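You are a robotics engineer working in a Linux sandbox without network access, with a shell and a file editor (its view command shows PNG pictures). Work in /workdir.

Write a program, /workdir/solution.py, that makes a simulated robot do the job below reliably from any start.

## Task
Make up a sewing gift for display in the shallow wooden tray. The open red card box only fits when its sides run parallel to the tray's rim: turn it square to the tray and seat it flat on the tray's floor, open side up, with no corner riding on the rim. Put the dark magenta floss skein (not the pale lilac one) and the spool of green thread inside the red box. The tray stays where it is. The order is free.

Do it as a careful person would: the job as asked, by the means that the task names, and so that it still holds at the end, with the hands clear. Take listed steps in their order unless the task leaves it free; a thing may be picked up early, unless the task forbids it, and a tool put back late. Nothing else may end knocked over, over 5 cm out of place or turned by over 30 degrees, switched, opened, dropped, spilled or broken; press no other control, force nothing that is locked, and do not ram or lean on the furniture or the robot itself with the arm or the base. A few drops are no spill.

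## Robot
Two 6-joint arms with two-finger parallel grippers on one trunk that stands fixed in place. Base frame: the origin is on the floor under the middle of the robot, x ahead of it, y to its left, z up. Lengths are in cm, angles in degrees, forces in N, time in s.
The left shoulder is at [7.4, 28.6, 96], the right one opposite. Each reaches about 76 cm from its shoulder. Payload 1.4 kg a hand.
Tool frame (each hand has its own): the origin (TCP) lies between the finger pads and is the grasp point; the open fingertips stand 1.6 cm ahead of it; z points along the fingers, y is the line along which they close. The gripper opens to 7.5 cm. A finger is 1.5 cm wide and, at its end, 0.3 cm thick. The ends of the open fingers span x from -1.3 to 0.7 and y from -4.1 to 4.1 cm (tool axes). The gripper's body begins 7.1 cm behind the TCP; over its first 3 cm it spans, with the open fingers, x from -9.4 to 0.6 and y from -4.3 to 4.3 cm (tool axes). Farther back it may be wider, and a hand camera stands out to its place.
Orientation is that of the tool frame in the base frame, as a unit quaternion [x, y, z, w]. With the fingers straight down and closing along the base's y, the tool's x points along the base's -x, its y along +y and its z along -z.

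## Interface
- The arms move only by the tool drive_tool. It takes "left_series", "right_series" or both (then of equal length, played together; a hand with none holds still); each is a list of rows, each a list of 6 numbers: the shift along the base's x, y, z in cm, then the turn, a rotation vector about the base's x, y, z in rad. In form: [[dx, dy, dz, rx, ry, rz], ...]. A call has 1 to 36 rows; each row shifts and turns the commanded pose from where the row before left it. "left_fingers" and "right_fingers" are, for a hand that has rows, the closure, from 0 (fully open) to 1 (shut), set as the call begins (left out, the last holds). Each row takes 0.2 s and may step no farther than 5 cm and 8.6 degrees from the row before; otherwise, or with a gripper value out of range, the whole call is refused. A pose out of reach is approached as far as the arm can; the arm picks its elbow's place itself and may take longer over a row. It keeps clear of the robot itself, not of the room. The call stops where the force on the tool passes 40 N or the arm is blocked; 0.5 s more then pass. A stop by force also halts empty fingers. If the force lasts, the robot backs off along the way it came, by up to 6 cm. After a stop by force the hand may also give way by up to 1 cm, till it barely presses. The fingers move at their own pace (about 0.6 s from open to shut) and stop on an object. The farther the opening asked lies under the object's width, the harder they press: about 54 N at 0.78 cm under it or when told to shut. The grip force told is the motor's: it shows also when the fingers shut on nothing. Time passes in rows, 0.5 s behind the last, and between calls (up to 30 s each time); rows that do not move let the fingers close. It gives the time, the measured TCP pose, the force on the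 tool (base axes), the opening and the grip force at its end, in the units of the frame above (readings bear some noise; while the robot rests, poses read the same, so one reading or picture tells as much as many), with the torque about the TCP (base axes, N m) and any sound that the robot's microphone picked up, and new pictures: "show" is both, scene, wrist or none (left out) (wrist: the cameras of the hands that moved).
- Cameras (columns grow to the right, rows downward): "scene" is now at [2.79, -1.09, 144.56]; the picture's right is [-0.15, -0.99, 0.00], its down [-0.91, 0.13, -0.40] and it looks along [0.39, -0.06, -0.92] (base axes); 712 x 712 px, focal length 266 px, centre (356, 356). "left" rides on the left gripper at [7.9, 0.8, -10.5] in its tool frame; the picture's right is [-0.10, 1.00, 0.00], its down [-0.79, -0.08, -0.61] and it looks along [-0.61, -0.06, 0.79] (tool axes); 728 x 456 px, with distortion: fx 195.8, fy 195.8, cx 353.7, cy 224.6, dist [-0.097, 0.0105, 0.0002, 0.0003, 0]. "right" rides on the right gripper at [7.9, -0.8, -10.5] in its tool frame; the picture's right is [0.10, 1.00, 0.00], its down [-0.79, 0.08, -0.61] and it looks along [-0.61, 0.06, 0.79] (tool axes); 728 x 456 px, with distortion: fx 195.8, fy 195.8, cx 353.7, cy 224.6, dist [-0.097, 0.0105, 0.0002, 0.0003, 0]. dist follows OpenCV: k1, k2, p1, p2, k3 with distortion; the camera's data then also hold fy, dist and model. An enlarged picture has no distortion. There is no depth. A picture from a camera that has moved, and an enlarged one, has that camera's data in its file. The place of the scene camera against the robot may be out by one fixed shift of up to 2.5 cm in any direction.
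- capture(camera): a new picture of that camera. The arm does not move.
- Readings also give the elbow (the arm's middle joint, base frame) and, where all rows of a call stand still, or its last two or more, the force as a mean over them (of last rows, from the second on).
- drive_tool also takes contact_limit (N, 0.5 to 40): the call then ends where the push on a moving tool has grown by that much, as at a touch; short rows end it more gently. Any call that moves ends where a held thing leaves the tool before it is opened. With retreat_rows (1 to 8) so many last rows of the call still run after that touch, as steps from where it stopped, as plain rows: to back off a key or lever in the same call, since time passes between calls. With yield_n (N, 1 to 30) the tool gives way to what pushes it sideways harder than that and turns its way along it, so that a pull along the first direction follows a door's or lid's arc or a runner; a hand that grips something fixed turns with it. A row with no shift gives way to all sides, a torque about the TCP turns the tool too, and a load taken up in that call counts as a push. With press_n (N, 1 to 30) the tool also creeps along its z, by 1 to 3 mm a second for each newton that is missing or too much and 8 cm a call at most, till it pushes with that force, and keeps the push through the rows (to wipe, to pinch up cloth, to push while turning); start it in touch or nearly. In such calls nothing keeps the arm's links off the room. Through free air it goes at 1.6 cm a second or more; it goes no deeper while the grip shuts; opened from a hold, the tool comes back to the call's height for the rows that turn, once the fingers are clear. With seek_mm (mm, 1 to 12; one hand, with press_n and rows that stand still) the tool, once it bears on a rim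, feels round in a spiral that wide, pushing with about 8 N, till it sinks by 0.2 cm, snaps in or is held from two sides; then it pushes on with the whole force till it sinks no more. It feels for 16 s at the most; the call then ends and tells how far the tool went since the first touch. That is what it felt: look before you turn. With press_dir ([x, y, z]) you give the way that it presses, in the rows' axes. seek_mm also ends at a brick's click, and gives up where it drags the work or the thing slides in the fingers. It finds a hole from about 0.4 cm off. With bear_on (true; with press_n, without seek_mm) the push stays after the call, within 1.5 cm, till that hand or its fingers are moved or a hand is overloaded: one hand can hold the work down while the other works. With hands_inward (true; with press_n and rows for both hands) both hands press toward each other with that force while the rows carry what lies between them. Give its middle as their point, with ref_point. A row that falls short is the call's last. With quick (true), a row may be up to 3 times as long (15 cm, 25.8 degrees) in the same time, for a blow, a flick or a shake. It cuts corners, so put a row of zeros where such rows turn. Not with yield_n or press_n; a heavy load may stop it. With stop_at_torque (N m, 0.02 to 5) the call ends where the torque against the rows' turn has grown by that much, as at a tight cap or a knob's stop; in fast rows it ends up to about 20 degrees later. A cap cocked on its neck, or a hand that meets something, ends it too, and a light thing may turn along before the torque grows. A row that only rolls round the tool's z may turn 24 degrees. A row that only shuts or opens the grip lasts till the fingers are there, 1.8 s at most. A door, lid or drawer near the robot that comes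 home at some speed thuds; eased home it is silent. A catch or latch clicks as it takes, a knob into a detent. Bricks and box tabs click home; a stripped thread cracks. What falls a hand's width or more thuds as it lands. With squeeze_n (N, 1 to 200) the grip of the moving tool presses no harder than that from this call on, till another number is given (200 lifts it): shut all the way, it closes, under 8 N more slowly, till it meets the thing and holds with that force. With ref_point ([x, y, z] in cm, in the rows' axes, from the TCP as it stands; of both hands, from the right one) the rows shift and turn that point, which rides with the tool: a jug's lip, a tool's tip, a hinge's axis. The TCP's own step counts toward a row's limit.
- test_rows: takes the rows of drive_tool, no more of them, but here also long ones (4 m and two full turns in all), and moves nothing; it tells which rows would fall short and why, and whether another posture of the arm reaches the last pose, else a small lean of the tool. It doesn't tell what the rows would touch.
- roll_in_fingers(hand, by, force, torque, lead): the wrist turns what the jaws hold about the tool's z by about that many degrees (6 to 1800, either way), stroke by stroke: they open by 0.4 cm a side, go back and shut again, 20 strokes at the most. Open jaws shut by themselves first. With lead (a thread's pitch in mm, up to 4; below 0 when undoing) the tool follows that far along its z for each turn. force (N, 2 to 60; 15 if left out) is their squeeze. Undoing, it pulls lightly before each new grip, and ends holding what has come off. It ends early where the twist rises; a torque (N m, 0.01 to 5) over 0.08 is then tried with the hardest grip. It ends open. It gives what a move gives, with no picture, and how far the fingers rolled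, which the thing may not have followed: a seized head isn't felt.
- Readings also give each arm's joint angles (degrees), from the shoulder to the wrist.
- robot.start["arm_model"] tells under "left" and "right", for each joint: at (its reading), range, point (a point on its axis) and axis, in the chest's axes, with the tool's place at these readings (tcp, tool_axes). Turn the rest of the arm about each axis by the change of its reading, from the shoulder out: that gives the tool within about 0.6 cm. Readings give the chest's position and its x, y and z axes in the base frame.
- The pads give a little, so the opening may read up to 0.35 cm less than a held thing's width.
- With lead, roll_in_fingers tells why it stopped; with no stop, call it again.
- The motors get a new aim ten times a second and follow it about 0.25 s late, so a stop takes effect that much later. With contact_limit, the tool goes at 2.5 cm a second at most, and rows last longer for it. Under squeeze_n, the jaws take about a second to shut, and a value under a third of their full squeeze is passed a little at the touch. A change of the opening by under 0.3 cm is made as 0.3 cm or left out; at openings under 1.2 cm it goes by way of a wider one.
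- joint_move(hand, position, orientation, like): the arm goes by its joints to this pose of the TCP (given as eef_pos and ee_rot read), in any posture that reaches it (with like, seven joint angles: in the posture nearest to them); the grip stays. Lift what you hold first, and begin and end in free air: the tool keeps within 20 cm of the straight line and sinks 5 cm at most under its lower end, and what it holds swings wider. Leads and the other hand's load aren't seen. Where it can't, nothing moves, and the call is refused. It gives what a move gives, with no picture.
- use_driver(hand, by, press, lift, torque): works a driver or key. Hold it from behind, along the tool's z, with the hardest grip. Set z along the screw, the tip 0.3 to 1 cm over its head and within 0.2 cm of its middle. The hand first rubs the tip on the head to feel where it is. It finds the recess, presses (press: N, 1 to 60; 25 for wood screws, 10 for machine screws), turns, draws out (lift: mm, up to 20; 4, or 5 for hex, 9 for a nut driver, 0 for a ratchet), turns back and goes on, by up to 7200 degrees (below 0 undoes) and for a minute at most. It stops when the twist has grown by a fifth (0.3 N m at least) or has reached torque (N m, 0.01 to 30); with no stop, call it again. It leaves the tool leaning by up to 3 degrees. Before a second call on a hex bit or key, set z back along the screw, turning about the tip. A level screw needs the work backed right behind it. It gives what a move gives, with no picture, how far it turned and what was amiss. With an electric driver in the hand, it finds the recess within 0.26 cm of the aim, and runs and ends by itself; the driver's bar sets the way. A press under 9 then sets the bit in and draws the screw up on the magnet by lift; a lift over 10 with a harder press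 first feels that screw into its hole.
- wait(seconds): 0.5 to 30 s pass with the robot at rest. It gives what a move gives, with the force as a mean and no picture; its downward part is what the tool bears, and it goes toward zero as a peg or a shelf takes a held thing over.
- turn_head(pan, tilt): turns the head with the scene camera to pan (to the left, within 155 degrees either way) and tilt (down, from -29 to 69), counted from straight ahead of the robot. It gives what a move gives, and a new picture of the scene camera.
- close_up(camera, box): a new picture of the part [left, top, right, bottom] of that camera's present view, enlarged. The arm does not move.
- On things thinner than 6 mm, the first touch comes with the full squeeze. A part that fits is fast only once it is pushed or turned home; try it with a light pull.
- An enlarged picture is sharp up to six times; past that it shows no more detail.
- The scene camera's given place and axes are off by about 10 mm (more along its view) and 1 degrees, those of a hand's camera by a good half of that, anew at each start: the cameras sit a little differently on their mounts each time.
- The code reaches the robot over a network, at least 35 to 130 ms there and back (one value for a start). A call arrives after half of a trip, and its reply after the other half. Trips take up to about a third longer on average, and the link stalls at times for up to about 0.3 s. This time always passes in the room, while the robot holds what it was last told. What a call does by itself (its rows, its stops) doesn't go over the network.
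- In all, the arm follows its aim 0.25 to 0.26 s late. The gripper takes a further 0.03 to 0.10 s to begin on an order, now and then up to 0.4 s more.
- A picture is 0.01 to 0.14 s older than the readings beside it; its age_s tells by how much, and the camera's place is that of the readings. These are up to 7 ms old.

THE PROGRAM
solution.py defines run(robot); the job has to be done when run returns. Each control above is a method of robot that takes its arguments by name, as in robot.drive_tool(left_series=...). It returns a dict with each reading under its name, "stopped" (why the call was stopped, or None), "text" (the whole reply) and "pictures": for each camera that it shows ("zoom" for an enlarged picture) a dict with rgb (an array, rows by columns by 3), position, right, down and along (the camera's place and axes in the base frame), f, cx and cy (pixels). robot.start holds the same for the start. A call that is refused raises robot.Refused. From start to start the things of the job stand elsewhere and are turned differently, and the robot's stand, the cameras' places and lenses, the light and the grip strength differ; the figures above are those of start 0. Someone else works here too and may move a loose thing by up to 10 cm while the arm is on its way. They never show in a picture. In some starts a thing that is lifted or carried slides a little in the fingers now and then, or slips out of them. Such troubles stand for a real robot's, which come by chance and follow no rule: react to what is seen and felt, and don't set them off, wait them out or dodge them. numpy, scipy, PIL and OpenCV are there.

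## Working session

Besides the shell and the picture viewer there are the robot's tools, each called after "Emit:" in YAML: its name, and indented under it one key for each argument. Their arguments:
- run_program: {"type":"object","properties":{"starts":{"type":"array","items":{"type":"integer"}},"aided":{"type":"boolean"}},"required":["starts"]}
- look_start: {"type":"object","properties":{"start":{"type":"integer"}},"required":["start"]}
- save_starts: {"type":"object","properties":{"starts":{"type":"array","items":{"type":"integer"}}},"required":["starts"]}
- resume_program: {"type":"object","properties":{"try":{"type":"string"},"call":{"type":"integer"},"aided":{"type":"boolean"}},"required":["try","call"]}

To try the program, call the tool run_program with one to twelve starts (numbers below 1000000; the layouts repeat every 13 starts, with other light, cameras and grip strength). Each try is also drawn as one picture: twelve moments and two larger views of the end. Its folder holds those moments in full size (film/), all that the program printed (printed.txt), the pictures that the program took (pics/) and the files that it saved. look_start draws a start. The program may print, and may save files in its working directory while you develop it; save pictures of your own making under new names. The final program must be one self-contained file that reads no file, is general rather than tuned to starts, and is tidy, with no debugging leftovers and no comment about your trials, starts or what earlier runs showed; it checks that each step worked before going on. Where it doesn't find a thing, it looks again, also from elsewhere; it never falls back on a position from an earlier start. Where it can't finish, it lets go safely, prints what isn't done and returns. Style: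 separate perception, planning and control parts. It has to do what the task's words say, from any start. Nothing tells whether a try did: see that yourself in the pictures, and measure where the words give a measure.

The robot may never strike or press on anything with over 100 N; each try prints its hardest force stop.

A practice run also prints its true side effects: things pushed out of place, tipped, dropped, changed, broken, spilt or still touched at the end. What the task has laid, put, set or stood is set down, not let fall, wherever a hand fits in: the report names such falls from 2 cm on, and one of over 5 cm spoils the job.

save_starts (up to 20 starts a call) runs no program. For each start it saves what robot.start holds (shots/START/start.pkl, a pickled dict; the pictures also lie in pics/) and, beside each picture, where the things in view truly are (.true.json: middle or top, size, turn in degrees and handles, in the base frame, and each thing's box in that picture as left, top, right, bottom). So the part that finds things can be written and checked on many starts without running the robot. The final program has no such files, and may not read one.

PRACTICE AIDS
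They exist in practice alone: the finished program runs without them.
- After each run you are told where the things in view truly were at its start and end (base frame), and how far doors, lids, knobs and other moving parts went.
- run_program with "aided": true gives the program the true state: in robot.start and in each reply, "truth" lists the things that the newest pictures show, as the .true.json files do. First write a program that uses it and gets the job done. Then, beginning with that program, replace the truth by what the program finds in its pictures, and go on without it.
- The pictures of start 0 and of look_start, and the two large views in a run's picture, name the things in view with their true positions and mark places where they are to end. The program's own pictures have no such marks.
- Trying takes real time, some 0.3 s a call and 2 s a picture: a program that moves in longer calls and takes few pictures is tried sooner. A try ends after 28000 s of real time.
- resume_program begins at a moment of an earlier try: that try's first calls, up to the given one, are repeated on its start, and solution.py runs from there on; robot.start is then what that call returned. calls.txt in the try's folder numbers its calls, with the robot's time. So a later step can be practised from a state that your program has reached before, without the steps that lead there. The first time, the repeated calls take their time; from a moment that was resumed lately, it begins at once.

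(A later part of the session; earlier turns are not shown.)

View /workdir/tmp/m0.png

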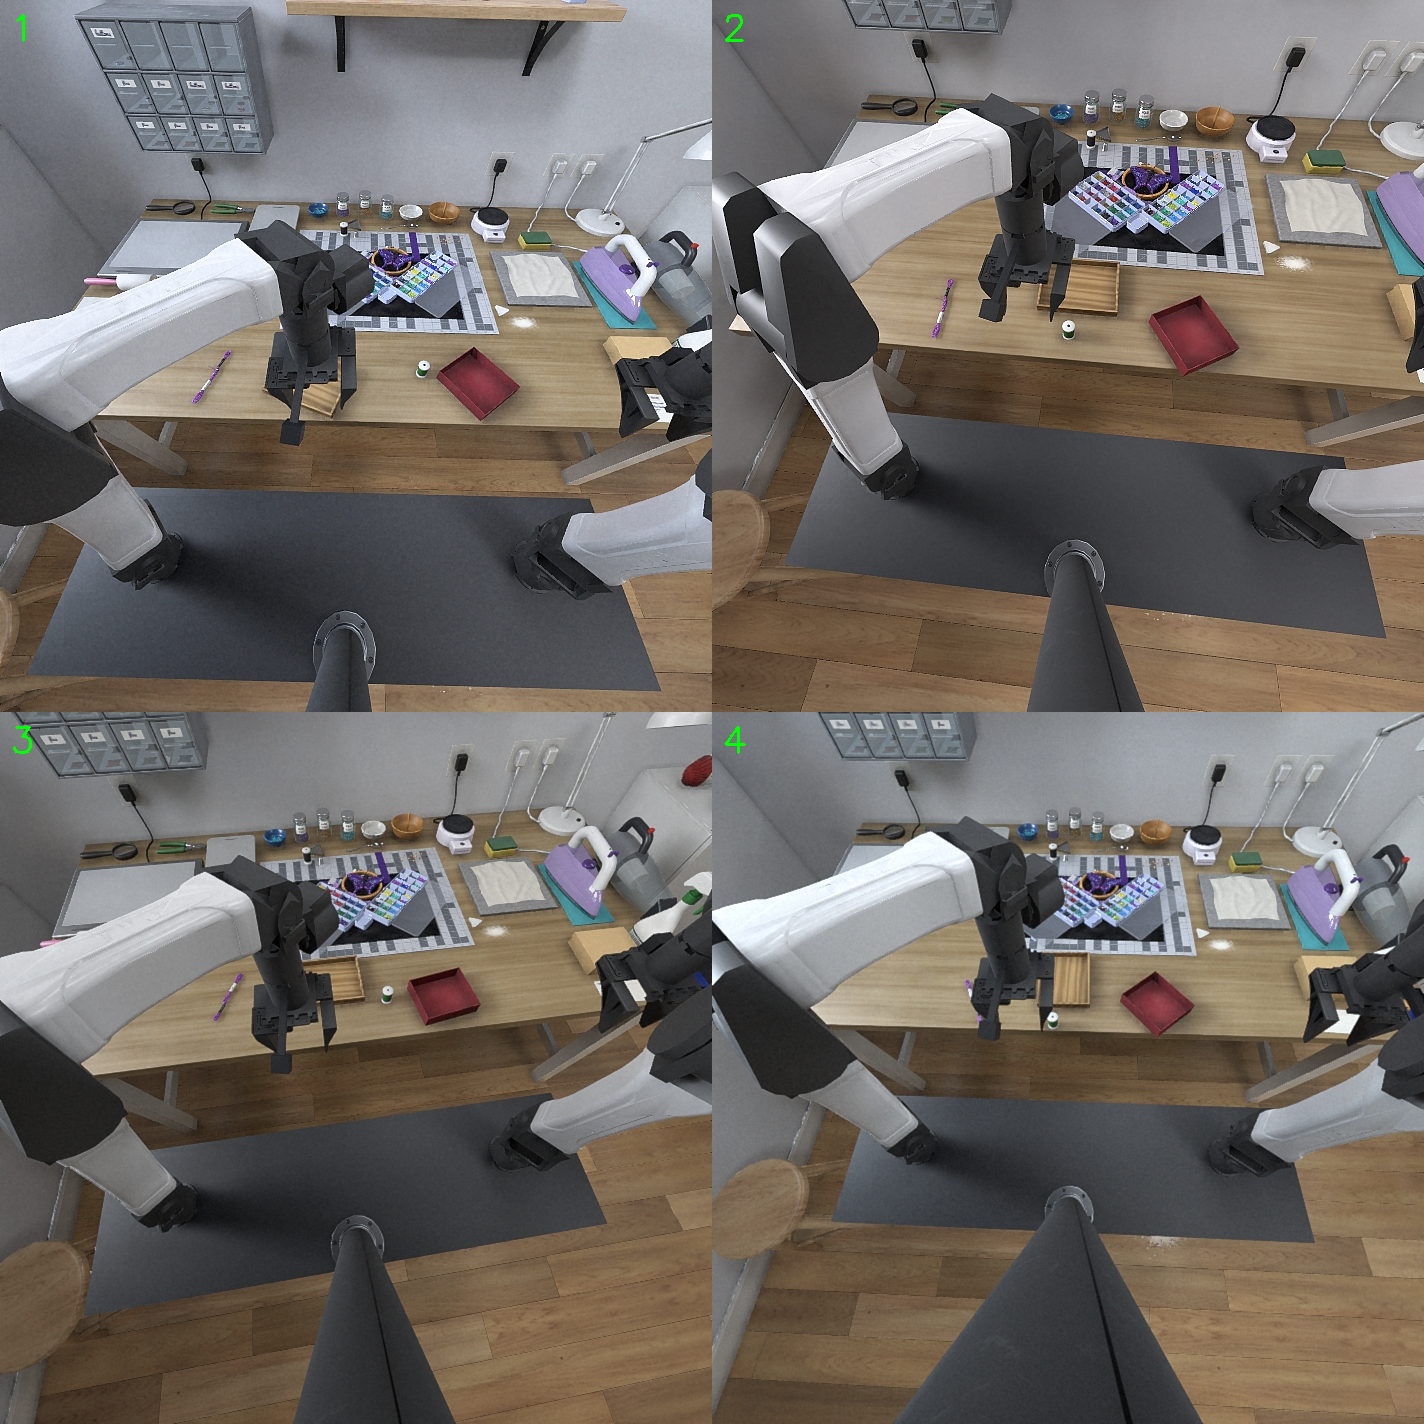

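View /workdir/tmp/m1.png

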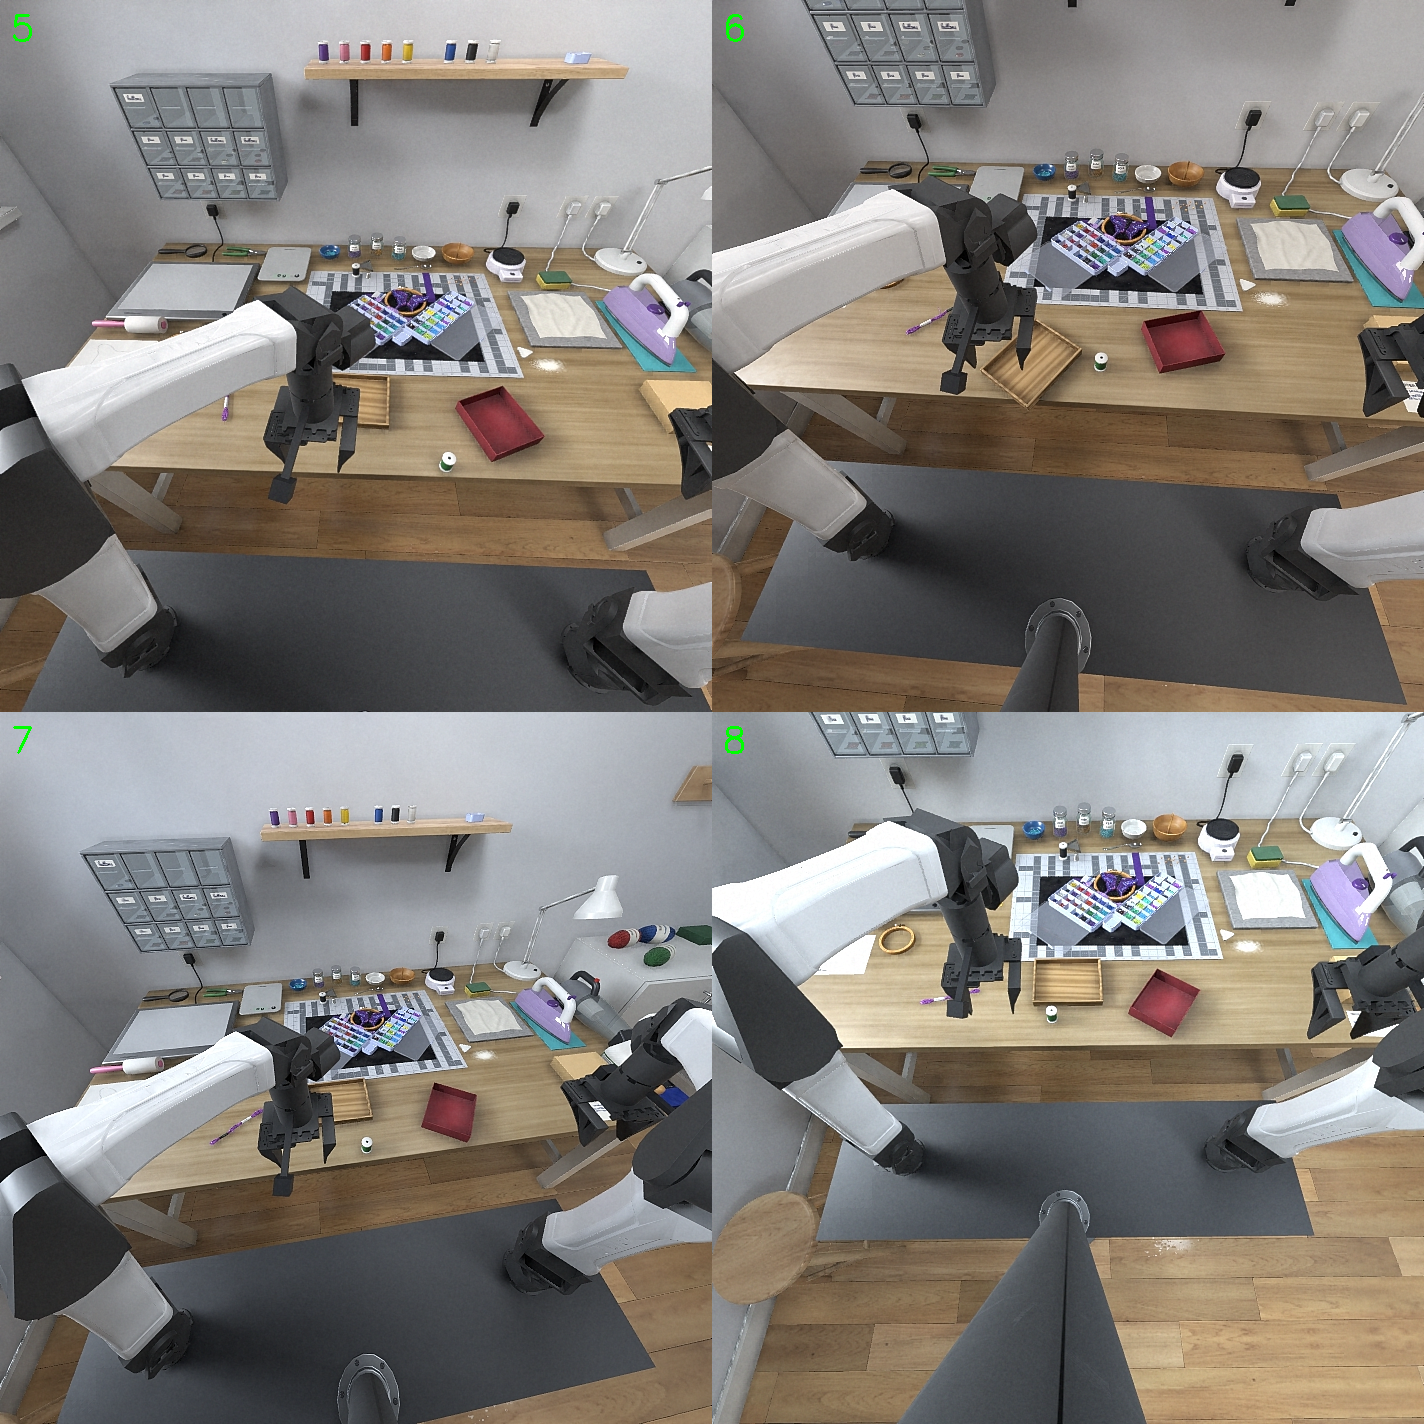

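View /workdir/tmp/m2.png

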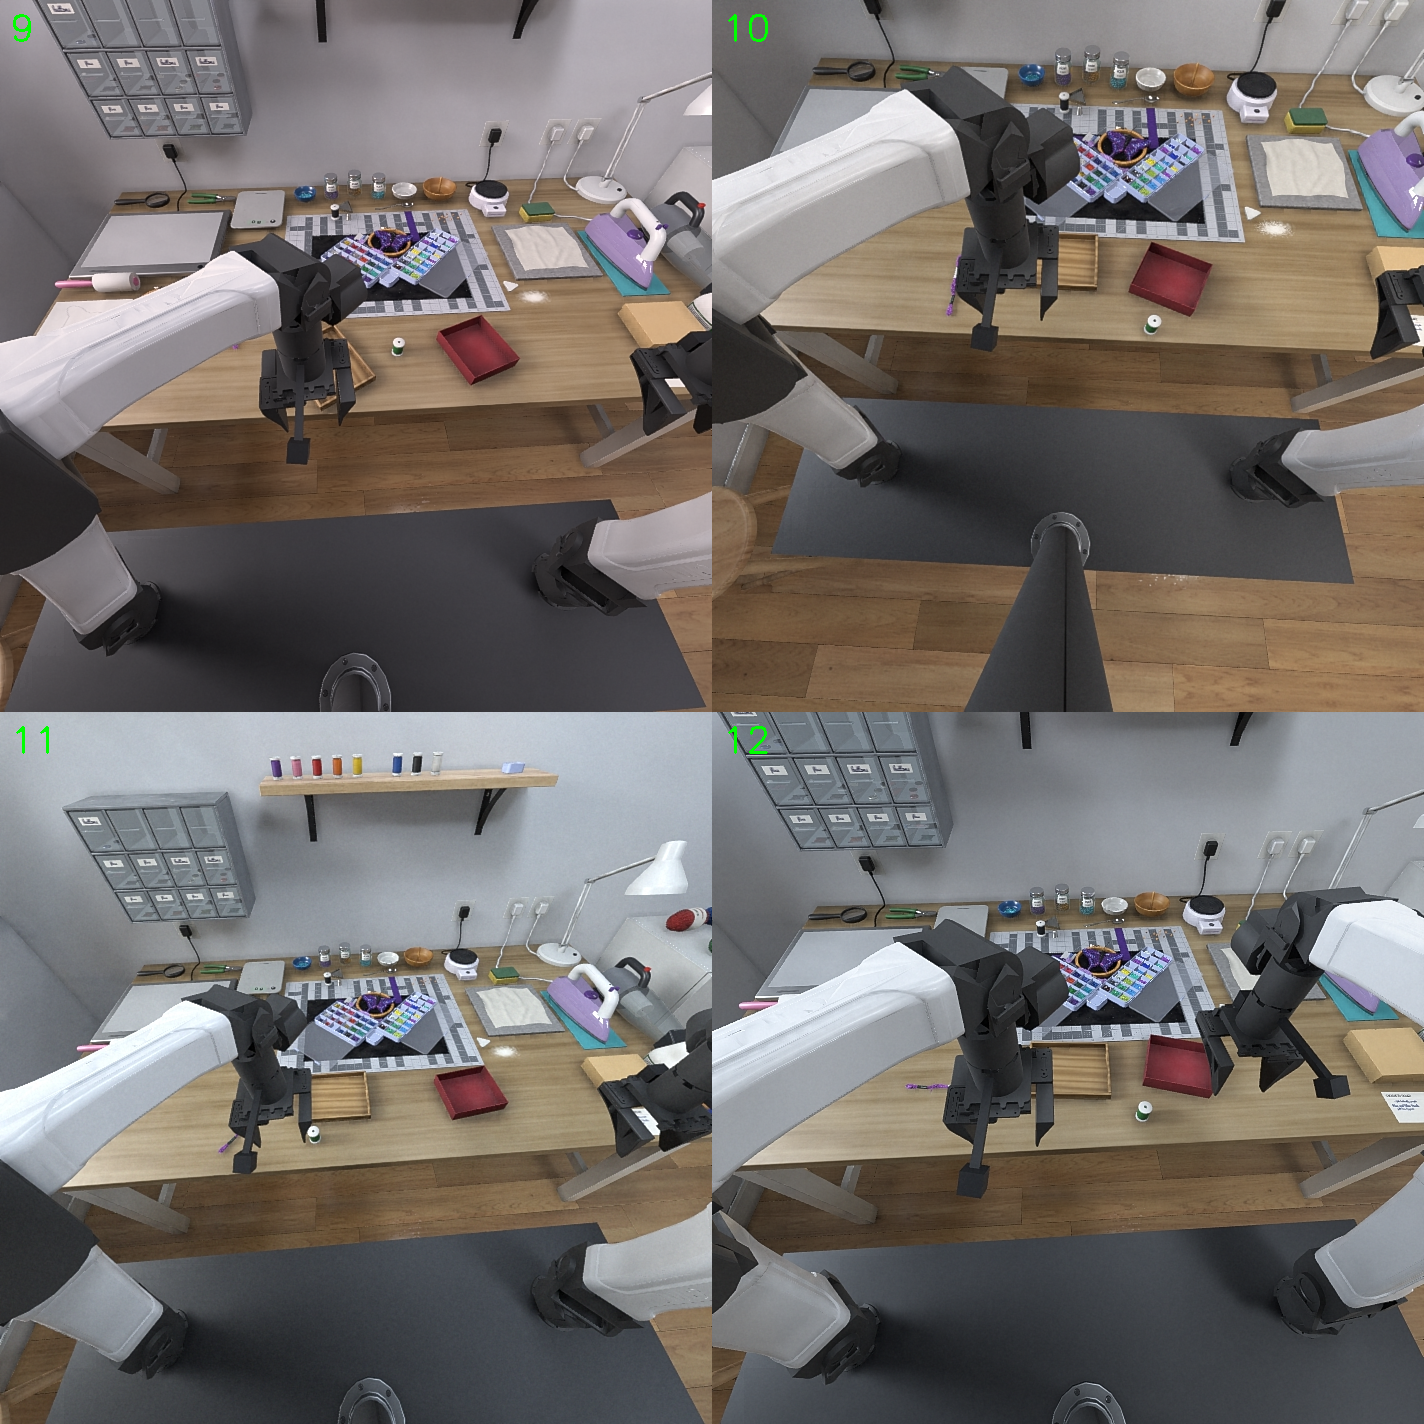

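```bash
cd /workdir; mkdir -p dev; cat > dev/kin0.py <<'EOF'
import pickle, numpy as np
np.set_printoptions(precision=3, suppress=True)
for i in [0,1,5]:
    s=pickle.load(open(f'/workdir/shots/{i}/start.pkl','rb'))
    for h in ['left','right']:
        m=s['arm_model'][h]
        P=np.array(m['point']);A=np.array(m['axis']);T=np.array(m['tcp']);R=np.array(m['tool_axes'])
        # closest point of axis5 and axis6
        a,b=A[5],A[6]; M=np.array([a,-b]).T
        t=np.linalg.lstsq(M,P[6]-P[5],rcond=None)[0]
        W=P[5]+t[0]*a; W2=P[6]+t[1]*b
        print(i,h,'at',m['at'])
        print('  off',np.linalg.norm((P[1]-P[0])[:2]),'L1',np.linalg.norm(P[3]-P[1]),'L2',np.linalg.norm(P[4]-P[3]),'L3',np.linalg.norm(W-P[4]),'gap',np.linalg.norm(W-W2),'tcp in tool',R@(T-W), 'plane off',(W-P[1])@A[1])
        r=np.cross(A[1],[0,0,1.]);
        ang=lambda v: np.degrees(np.arctan2(v[2],v@r))
        print('  az',np.degrees(np.arctan2(r[1],r[0])),'e1',ang(P[3]-P[1]),'e2',ang(P[4]-P[3]),'e3',ang(W-P[4]), 'z.n',np.degrees(np.arcsin(R[2]@A[1])))
EOF
python3 dev/kin0.py
cat > solution.py <<'EOF'
import numpy as np, pickle
from scipy.spatial.transform import Rotation as Rot
np.set_printoptions(precision=2, suppress=True)
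def pose(r,h): return np.array(r[h+'_eef_pos'],float), Rot.from_quat(r[h+'_ee_rot'])
DOWN=Rot.from_quat([0,1,0,0])
def rows(p0,R0,p1,R1,step=3.0,n=None):
    d=np.array(p1)-p0; w=(R1*R0.inv()).as_rotvec()
    n=n or int(max(1,np.ceil(np.linalg.norm(d)/step),np.ceil(np.degrees(np.linalg.norm(w))/7)))
    return [list(d/n)+list(w/n)]*n
def rep(tag,r,h,cmd):
    p,R=pose(r,h)
    print(tag,'t',r['clock'],'p',p,'err',p-cmd[0],'rot err',np.degrees((R*cmd[1].inv()).as_rotvec()),'F',r[h+'_contact_force'],'q',r[h+'_joint angles'],r['stopped'])
def run(robot):
    r=robot.start
    cmd={h:pose(r,h) for h in ('left','right')}
    tl=(np.array([22,50,102.]),Rot.from_euler('z',45,degrees=True)*DOWN); tr=(np.array([22,-50,102.]),Rot.from_euler('z',-45,degrees=True)*DOWN)
    r=robot.drive_tool(left_series=rows(*cmd['left'],*tl,n=14),right_series=rows(*cmd['right'],*tr,n=14))
    print(r['text'])
    cmd={'left':tl,'right':tr}
    for k in range(3):
        r=robot.drive_tool(right_series=[[0]*6]*2); rep('zero',r,'right',cmd['right'])
    r=robot.turn_head(pan=0,tilt=55); print(r['text']); print(r.keys())
    pic=r['pictures']['scene']
    def proj(p):
        d=np.array(p)-pic['position']; z=d@pic['along']; return pic['cx']+pic['f']*(d@pic['right'])/z, pic['cy']+pic['f']*(d@pic['down'])/z
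    for y,w in ((0,220),(30,70),(3,70),(-27,70)):
        u,v=proj([50,y,76])
        z=robot.close_up(camera='scene',box=[u-w,v-w*0.7,u+w,v+w*0.7])
        print({k:(v.shape if k=='rgb' else v) for k,v in z['pictures']['zoom'].items()}, z['text'], list(z.keys()))
    box=[t for t in r['truth'] if t['name']=='red gift box' and 'centre' in t][0] if isinstance(r['truth'],list) else None
    print(r['truth'])
    h='right'
    def go(p,R,**k):
        nonlocal r
        r=robot.drive_tool(right_series=rows(*cmd[h],p,R),**k); cmd[h]=(np.array(p,float),R); rep('go',r,h,cmd[h])
    T=Rot.from_euler('y',-20,degrees=True)*DOWN
    go([42,-30,92],T,show='both')
    z=robot.close_up(camera='right',box=[200,100,530,340]); print({k:(v.shape if k=='rgb' else v) for k,v in z['pictures']['zoom'].items()})
    for k in range(2): go(cmd[h][0],T)
    for d in ([0.1,0,0],)*6+([-0.1,0,0],)*8+([0,0.1,0],)*6+([0,-0.1,0],)*8+([0,0,.1],)*6+([0,0,-.1],)*8:
        go(cmd[h][0]+d,T)
    go([45,-30,84],T,show='both',right_fingers=0.7)
    z=robot.close_up(camera='right',box=[200,100,530,340])
    go([52,-6,86],T,show='both')
    z=robot.close_up(camera='right',box=[200,100,530,340])
    print(robot.test_rows(right_series=[[10,0,0,0,0,0]]))
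EOF
```

```text
0 left at [43.64, 15.84, 0.0, 84.85, 78.98, 90.17, 43.46]
  off 2.001724256734678 L1 26.400852258970733 L2 25.230289336430527 L3 7.403017756327357 gap 0.0016611840936802632 tcp in tool [ 4.402 -0.    16.63 ] plane off 0.0005729278546290069
  az -43.64272610087219 e1 74.1722361143126 e2 3.067016467050255 e3 -89.7179725210956 z.n 0.1663992097341543
0 right at [11.59, 6.96, 0.0, 95.84, 77.35, 89.6, 11.6]
  off 2.000399960007998 L1 26.40423261524561 L2 25.226258145036095 L3 7.400151523705783 gap 0.00030402251266007345 tcp in tool [ 4.399 -0.005 16.628] plane off 0.0008790000000000014
  az 11.589728816205099 e1 83.04619916625559 e2 0.9539907695209053 e3 -90.12715477830768 z.n 0.40410761849256216
1 left at [43.91, 17.24, 0.0, 76.2, 86.4, 90.33, 43.64]
  off 2.001424492705134 L1 26.397700657443632 L2 25.218076849752045 L3 7.401080651694034 gap 0.004614554864348077 tcp in tool [ 4.396  0.002 16.623] plane off -0.0007240000000010365
  az -43.91418453872917 e1 72.74711681028211 e2 10.325003209856446 e3 -89.85142301026865 z.n 0.333378520128527
1 right at [-40.43, 3.98, 0.0, 99.33, 76.35, 90.63, -40.26]
  off 2.0000999975001252 L1 26.403560365980947 L2 25.22557432448269 L3 7.403830899621439 gap 0.0012807284907823792 tcp in tool [ 4.398 -0.003 16.629] plane off 0.007584000000000407
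  az -40.42914805012231 e1 86.0237301109684 e2 0.45427722181918784 e3 -89.69456652210346 z.n -0.6330659273737536
5 left at [41.94, 12.32, 0.0, 89.28, 77.98, 89.65, 41.75]
  off 2.003921156133644 L1 26.397306680796053 L2 25.219290235849225 L3 7.399456292856414 gap 0.004052138949257976 tcp in tool [ 4.396  0.001 16.626] plane off -0.004858000000003909
  az -41.94377305662882 e1 77.68605297709142 e2 2.158821877018515 e3 -89.55200991514549 z.n -0.34315335047809714
5 right at [-41.35, 4.51, 0.0, 98.64, 76.54, 90.6, -41.28]
  off 1.9980990966416057 L1 26.40175941106956 L2 25.218513041018102 L3 7.402263278601324 gap 0.002038844501186399 tcp in tool [ 4.396 -0.005 16.631] plane off 0.0005249999999934109
  az -41.3470889965691 e1 85.4898640218422 e2 0.6134619466292659 e3 -89.67772569665622 z.n -0.6049286195754449
```

Emit:
run_program:
  starts: [0]
  aided: true

```text
start 0: the program ran to its end; ended at 48 s after 60 calls; force stops 0; side effects: none; picture: runs/002_start0/film.png
truly, at the start (base frame, cm): red gift box middle [45.9, -28.7, 77.7], turned -78.0 degrees; floss tray top [53.5, -1.0, 76.3], turned -90.0 degrees; magenta floss skein middle [48.7, 22.9, 76.7], turned 6.0 degrees; red gift box top [45.9, -28.7, 76.1], turned -78.0 degrees; thread spool middle [42.7, -16.0, 78.1], turned 58.0 degrees; floss tray middle [53.5, -1.0, 77.1], turned -90.0 degrees
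truly, at the end (base frame, cm): red gift box middle [45.9, -28.7, 77.7], turned -78.0 degrees; floss tray top [53.5, -1.0, 76.3], turned -90.0 degrees; magenta floss skein middle [48.7, 22.9, 76.7], turned 6.0 degrees; red gift box top [45.9, -28.7, 76.1], turned -78.0 degrees; thread spool middle [42.7, -16.0, 78.1], turned 58.0 degrees; floss tray middle [53.5, -1.0, 77.1], turned -90.0 degrees; seed bead organiser lid middle [73.2, 2.9, 77.7], turned to 180.0 degrees (shut 0.0, open 180.0); small findings box lid middle [75.1, -14.9, 78.1], turned 137.0 degrees; small findings box middle [75.1, -14.9, 77.3], turned 137.0 degrees; seed bead organiser middle [82.9, -6.0, 77.5], turned 47.0 degrees; black felt sheet middle [82.4, -14.8, 76.4], turned -90.0 degrees; grid mat middle [85.8, -15.0, 76.1], turned -90.0 degrees; lilac floss skein middle [87.8, -12.5, 77.3], turned -91.0 degrees; cut bead organiser lid middle [77.9, -34.5, 77.7], turned to 180.0 degrees (shut 0.0, open 180.0); cut bead organiser middle [84.8, -27.2, 77.5], turned 137.0 degrees; purple felt offcut middle [91.6, -7.5, 76.5], turned -90.0 degrees
truly, parts that move: cut bead organiser lid turns from 0 (shut) to 180 (open) degrees: 180 at the start, 180 to 180 on the way, 180 at the end; seed bead organiser lid turns from 0 (shut) to 180 (open) degrees: 180 at the start, 180 to 180 on the way, 180 at the end
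t pose from this posture; short by 6.6 cm and 0.0 degrees; no clear posture reaches the last pose from here; it does with the tool turned by [20.0, -21.0, 7.0] degrees about the base axes)", 'truth': [{'name': 'red gift box', 'centre': [45.9, -28.7, 77.7], 'size': [15.0, 13.0, 3.5], 'yaw': -78.0, 'tilt': 0, 'foot_top_z': [76.0, 79.5]}, {'name': 'floss tray', 'top': [53.5, -1.0, 76.3], 'size': [17.4, 13.4], 'yaw': -90.0}, {'name': 'magenta floss skein', 'centre': [48.7, 22.9, 76.7], 'size': [12.1, 12.1, 1.4], 'yaw': 6.0, 'tilt': 1, 'foot_top_z': [75.8, 77.5]}, {'name': 'red gift box', 'top': [45.9, -28.7, 76.1], 'size': [14.7, 12.7], 'yaw': -78.0}, {'name': 'thread spool', 'centre': [42.7, -16.0, 78.1], 'size': [2.8, 2.8, 4.3], 'yaw': 58.0, 'tilt': 0, 'foot_top_z': [76.0, 80.3]}, {'name': 'floss tray', 'centre': [53.5, -1.0, 77.1], 'size': [19.0, 15.0, 2.2], 'yaw': -90.0, 'tilt': 0, 'foot_top_z': [76.0, 78.2]}, {'name': 'seed bead organiser lid', 'centre': [73.2, 2.9, 77.7], 'handles': [[65.2, 3.9, 78.1]], 'moves': 'turns', 'axis': [-0.68, -0.73, 0.0], 'pivot': [78.0, -1.6, 78.1], 'now': 180.0, 'shut_open': [0.0, 180.0]}, {'name': 'small findings box lid', 'centre': [75.1, -14.9, 78.1], 'size': [5.3, 4.3, 0.5], 'yaw': 137.0, 'tilt': 0, 'foot_top_z': [77.8, 78.4]}, {'name': 'small findings box', 'centre': [75.1, -14.9, 77.3], 'size': [5.0, 4.0, 1.8], 'yaw': 137.0, 'tilt': 0, 'foot_top_z': [76.4, 78.2]}, {'name': 'seed bead organiser', 'centre': [82.9, -6.0, 77.5], 'size': [18.7, 12.8, 2.1], 'yaw': 47.0, 'tilt': 0, 'foot_top_z': [76.4, 78.5]}, {'name': 'black felt sheet', 'centre': [82.4, -14.8, 76.4], 'size': [46.1, 31.1, 0.1], 'yaw': -90.0, 'tilt': 0, 'foot_top_z': [76.3, 76.4]}, {'name': 'grid mat', 'centre': [85.8, -15.0, 76.1], 'size': [63.5, 48.3, 0.3], 'yaw': -90.0,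 'tilt': 0, 'foot_top_z': [76.0, 76.3]}, {'name': 'lilac floss skein', 'centre': [87.8, -12.5, 77.3], 'size': [12.3, 11.5, 1.8], 'yaw': -91.0, 'tilt': 5, 'foot_top_z': [75.7, 79.0]}, {'name': 'cut bead organiser lid', 'centre': [77.9, -34.5, 77.7], 'handles': [[74.0, -37.9, 78.1]], 'moves': 'turns', 'axis': [0.73, -0.69, 0.0], 'pivot': [81.3, -30.9, 78.1], 'now': 180.0, 'shut_open': [0.0, 180.0]}, {'name': 'cut bead organiser', 'centre': [84.8, -27.2, 77.5], 'size': [24.6, 9.8, 2.1], 'yaw': 137.0, 'tilt': 0, 'foot_top_z': [76.4, 78.5]}, {'name': 'purple felt offcut', 'centre': [91.6, -7.5, 76.5], 'size': [8.5, 9.9, 0.2], 'yaw': -90.0, 'tilt': 0, 'foot_top_z': [76.4, 76.6]}], 'pictures': {}}
```

```bash
cd /workdir; ls runs/002_start0 runs/002_start0/pics; grep -v "truth\|^\[{'name'" runs/002_start0/printed.txt | cut -c1-330 | grep -v "^left_\|^right_\|^chest" | sed 's/F \[.*//' | head -90
```

```text
runs/002_start0:
calls.txt
film
film.png
pics
printed.txt
solution.py

runs/002_start0/pics:
000_left.json
000_left.png
000_right.json
000_right.png
000_scene.json
000_scene.png
006_scene.json
006_scene.png
007_zoom.json
007_zoom.png
008_zoom.json
008_zoom.png
009_zoom.json
009_zoom.png
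010_zoom.json
010_zoom.png
011_right.json
011_right.png
011_scene.json
011_scene.png
012_zoom.json
012_zoom.png
063_right.json
063_right.png
063_scene.json
063_scene.png
064_zoom.json
064_zoom.png
065_right.json
065_right.png
065_scene.json
065_scene.png
066_zoom.json
066_zoom.png
clock: 3.4
left joints allow a turn about the tool's z of: [120.0, -130.0]
right joints allow a turn about the tool's z of: [130.0, -120.0]
head pan, tilt: [-8.4, 66.6]
zero t 4.4 p [ 21.9  -49.83 101.9 ] err [-0.1   0.17 -0.1 ] rot err [-0.21  0.09 -0.13] 
zero t 5.3 p [ 21.9  -49.84 101.9 ] err [-0.1   0.16 -0.1 ] rot err [-0.21  0.09 -0.13] 
zero t 6.3 p [ 21.9  -49.84 101.91] err [-0.1   0.16 -0.09] rot err [-0.21  0.09 -0.13] 
clock: 7.5
head pan, tilt: [0.0, 55.0]
go t 10.3 p [ 41.71 -30.14  92.25] err [-0.29 -0.14  0.25] rot err [ 0.15  0.08 -0.21] 
{'position': array([ 30.7 , -30.8 ,  99.34]), 'right': array([-0.09,  1.  , -0.03]), 'down': array([0.53, 0.07, 0.84]), 'along': array([ 0.84,  0.06, -0.54]), 'f': 324.0, 'cx': 339.5, 'cy': 236.3, 'age_s': 0.141, 'rgb': (453, 728, 3)}
go t 11.2 p [ 41.73 -30.09  92.23] err [-0.27 -0.09  0.23] rot err [ 0.13  0.08 -0.09] 
go t 12.0 p [ 41.73 -30.09  92.23] err [-0.27 -0.09  0.23] rot err [ 0.13  0.08 -0.09] 
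go t 12.8 p [ 41.72 -30.06  92.09] err [-0.38 -0.06  0.09] rot err [0.23 0.3  0.04] 
go t 13.5 p [ 41.81 -30.06  91.96] err [-0.39 -0.06 -0.04] rot err [ 0.25  0.55 -0.07] 
go t 14.3 p [ 42.03 -30.06  92.  ] err [-0.27 -0.06  0.  ] rot err [ 0.25  0.3  -0.07] 
go t 15.0 p [ 42.03 -30.02  92.  ] err [-0.37 -0.02  0.  ] rot err [ 0.25  0.3  -0.07] 
go t 15.8 p [ 42.31 -29.97  92.01] err [-0.19  0.03  0.01] rot err [0.11 0.19 0.02] 
go t 16.6 p [ 42.46 -29.97  92.04] err [-0.14  0.03  0.04] rot err [0.11 0.08 0.02] 
go t 17.3 p [ 42.47 -29.97  92.04] err [-0.03  0.03  0.04] rot err [0.11 0.08 0.02] 
go t 18.1 p [ 42.47 -29.97  92.04] err [0.07 0.03 0.04] rot err [ 0.11 -0.04  0.02] 
go t 18.8 p [ 42.46 -29.96  92.04] err [0.16 0.04 0.04] rot err [ 0.11 -0.04  0.02] 
go t 19.6 p [ 42.46 -29.96  92.04] err [0.26 0.04 0.04] rot err [ 0.11 -0.04  0.02] 
go t 20.4 p [ 42.36 -29.99  91.93] err [ 0.26  0.01 -0.07] rot err [0.11 0.19 0.02] 
go t 21.1 p [ 42.2  -30.    91.79] err [ 0.2   0.   -0.21] rot err [0.11 0.55 0.02] 
go t 21.9 p [ 42.18 -29.98  91.79] err [ 0.28  0.02 -0.21] rot err [0.11 0.55 0.02] 
go t 22.7 p [ 42.02 -29.96  91.76] err [ 0.22  0.04 -0.24] rot err [0.11 0.55 0.02] 
go t 23.4 p [ 41.92 -29.94  91.72] err [ 0.12 -0.04 -0.28] rot err [0.09 0.55 0.13] 
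go t 24.2 p [ 41.92 -29.9   91.73] err [ 0.12 -0.1  -0.27] rot err [0.09 0.55 0.13] 
go t 25.0 p [ 41.91 -29.76  91.74] err [ 0.11 -0.06 -0.26] rot err [0.07 0.55 0.25] 
go t 25.7 p [ 41.93 -29.62  91.73] err [ 0.13 -0.02 -0.27] rot err [0.07 0.55 0.25] 
go t 26.5 p [ 41.93 -29.62  91.73] err [ 0.13 -0.12 -0.27] rot err [0.05 0.55 0.36] 
go t 27.2 p [ 41.91 -29.48  91.73] err [ 0.11 -0.08 -0.27] rot err [0.05 0.55 0.36] 
go t 28.2 p [ 41.87 -29.47  91.83] err [ 0.07  0.03 -0.17] rot err [0.05 0.55 0.36] 
go t 28.9 p [ 41.87 -29.47  91.82] err [ 0.07  0.13 -0.18] rot err [0.05 0.55 0.36] 
go t 29.7 p [ 41.87 -29.57  91.81] err [ 0.07  0.13 -0.19] rot err [0.09 0.55 0.13] 
go t 30.4 p [ 41.87 -29.62  91.81] err [ 0.07  0.18 -0.19] rot err [-0.02  0.55  0.11] 
go t 31.2 p [ 41.84 -29.65  91.81] err [ 0.04  0.25 -0.19] rot err [-0.02  0.55  0.11] 
go t 31.9 p [ 41.83 -29.8   91.82] err [ 0.03  0.2  -0.18] rot err [-0.02  0.55  0.11] 
go t 32.8 p [ 41.83 -29.8   91.82] err [ 0.03  0.3  -0.18] rot err [-0.02  0.55  0.11] 
go t 33.6 p [ 41.81 -30.13  91.82] err [ 0.01  0.07 -0.18] rot err [-0.11  0.55 -0.02] 
go t 34.3 p [ 41.81 -30.13  91.83] err [ 0.01  0.07 -0.27] rot err [-0.11  0.55 -0.02] 
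go t 35.1 p [ 41.81 -30.14  91.83] err [ 0.01  0.06 -0.37] rot err [-0.11  0.55 -0.02] 
go t 35.9 p [ 41.79 -30.12  91.83] err [-0.01  0.08 -0.47] rot err [-0.25  0.66  0.07] 
go t 36.6 p [ 41.79 -30.12  91.83] err [-0.01  0.08 -0.57] rot err [-0.13  0.66  0.09] 
go t 37.4 p [ 41.74 -30.12  91.81] err [-0.06  0.08 -0.69] rot err [-0.11  0.66 -0.02] 
go t 38.1 p [ 41.68 -30.11  91.84] err [-0.12  0.09 -0.76] rot err [-0.11  0.77 -0.02] 
go t 38.9 p [ 41.68 -30.12  91.85] err [-0.12  0.08 -0.65] rot err [-0.11  0.77 -0.02] 
go t 39.7 p [ 41.69 -30.1   91.84] err [-0.11  0.1  -0.56] rot err [-0.13  0.77  0.09] 
go t 40.4 p [ 41.69 -30.07  91.85] err [-0.11  0.13 -0.45] rot err [-0.13  0.77  0.09] 
go t 41.2 p [ 41.71 -30.06  91.86] err [-0.09  0.14 -0.34] rot err [-0.13  0.66  0.09] 
go t 41.9 p [ 41.77 -30.09  91.84] err [-0.03  0.11 -0.26] rot err [-0.13  0.55  0.09] 
go t 42.7 p [ 41.77 -30.1   91.84] err [-0.03  0.1  -0.16] rot err [-0.13  0.55  0.09] 
go t 43.5 p [ 41.82 -30.11  91.87] err [ 0.02  0.09 -0.03] rot err [-0.13  0.55  0.09] 
go t 44.2 p [ 41.9  -30.11  91.89] err [0.1  0.09 0.09] rot err [-0.23  0.3  -0.04] 
go t 45.4 p [ 45.21 -30.    84.51] err [0.21 0.   0.51] rot err [-0.11 -0.51 -0.02] 
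go t 47.8 p [52.16 -5.86 86.36] err [0.16 0.14 0.36] rot err [ 0.23 -0.04  0.04] 
```

```bash
cd /workdir; grep -n "'position'" runs/002_start0/printed.txt | cut -c1-330; tail -1 runs/002_start0/printed.txt | cut -c1-500; cat > dev/mont.py <<'EOF'
import sys, cv2, numpy as np
def mont(files,out,cols=2,w=728):
    ims=[]
    for f in files:
        im=cv2.imread(f) if isinstance(f,str) else f
        s=w/im.shape[1]
        if abs(s-1)>0.03: im=cv2.resize(im,None,fx=s,fy=s,interpolation=cv2.INTER_AREA if s<1 else cv2.INTER_CUBIC)
        im=im[:,:w].copy()
        if isinstance(f,str): cv2.putText(im,'/'.join(f.split('/')[-3::2])[-26:],(4,14),0,0.5,(0,255,0),1)
        ims.append(im)
    rows=[]
    for i in range(0,len(ims),cols):
        sub=ims[i:i+cols]; H=max(x.shape[0] for x in sub)
        row=np.zeros((H,w*cols,3),np.uint8)
        for j,x in enumerate(sub): row[:x.shape[0],j*w:j*w+x.shape[1]]=x
        rows.append(row)
    cv2.imwrite(out,np.vstack(rows))
if __name__=='__main__':
    mont(sys.argv[4:],sys.argv[1],int(sys.argv[2]),int(sys.argv[3]))
EOF
P=runs/002_start0/pics; python3 dev/mont.py tmp/a.png 2 712 $P/007_zoom.png $P/008_zoom.png $P/009_zoom.png $P/010_zoom.png;  python3 dev/mont.py tmp/b.png 2 728 $P/011_right.png $P/012_zoom.png $P/063_right.png $P/064_zoom.png $P/065_right.png $P/066_zoom.png
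```

```text
47:{'position': array([  4.91,   0.01, 146.28]), 'right': array([ 0., -1.,  0.]), 'down': array([-0.82, -0.  , -0.57]), 'along': array([ 0.57,  0.  , -0.82]), 'f': 430.0, 'cx': 355.8, 'cy': 338.7, 'age_s': 0.133, 'rgb': (712, 712, 3)} 1.62 times; it has an f, cx and cy of its own ['stopped', 'text', '1.62 times; it has an f, cx 
48:{'position': array([  4.91,   0.01, 146.28]), 'right': array([ 0., -1.,  0.]), 'down': array([-0.82, -0.  , -0.57]), 'along': array([ 0.57,  0.  , -0.82]), 'f': 1351.3, 'cx': 841.2, 'cy': 301.6, 'age_s': 0.114, 'rgb': (712, 712, 3)} 5.09 times; it has an f, cx and cy of its own ['stopped', 'text', '5.09 times; it has an f, cx
49:{'position': array([  4.91,   0.01, 146.28]), 'right': array([ 0., -1.,  0.]), 'down': array([-0.82, -0.  , -0.57]), 'along': array([ 0.57,  0.  , -0.82]), 'f': 1351.3, 'cx': 404.3, 'cy': 301.6, 'age_s': 0.117, 'rgb': (712, 712, 3)} 5.09 times; it has an f, cx and cy of its own ['stopped', 'text', '5.09 times; it has an f, cx
50:{'position': array([  4.91,   0.01, 146.28]), 'right': array([ 0., -1.,  0.]), 'down': array([-0.82, -0.  , -0.57]), 'along': array([ 0.57,  0.  , -0.82]), 'f': 1351.3, 'cx': -81.9, 'cy': 301.1, 'age_s': 0.131, 'rgb': (712, 712, 3)} 5.09 times; it has an f, cx and cy of its own ['stopped', 'text', '5.09 times; it has an f, cx
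53:{'position': array([ 30.7 , -30.8 ,  99.34]), 'right': array([-0.09,  1.  , -0.03]), 'down': array([0.53, 0.07, 0.84]), 'along': array([ 0.84,  0.06, -0.54]), 'f': 324.0, 'cx': 339.5, 'cy': 236.3, 'age_s': 0.141, 'rgb': (453, 728, 3)}
{'stopped': None, 'text': "right hand would fall short: row 1 (row 1: the arm can't take that pose from this posture; short by 6.6 cm and 0.0 degrees; no clear posture reaches the last pose from here; it does with the tool turned by [20.0, -21.0, 7.0] degrees about the base axes)", 'right hand would fall short': "row 1 (row 1: the arm can't take that pose from this posture; short by 6.6 cm and 0.0 degrees; no clear posture reaches the last pose from here; it does with the tool turned by [20.0, -
```

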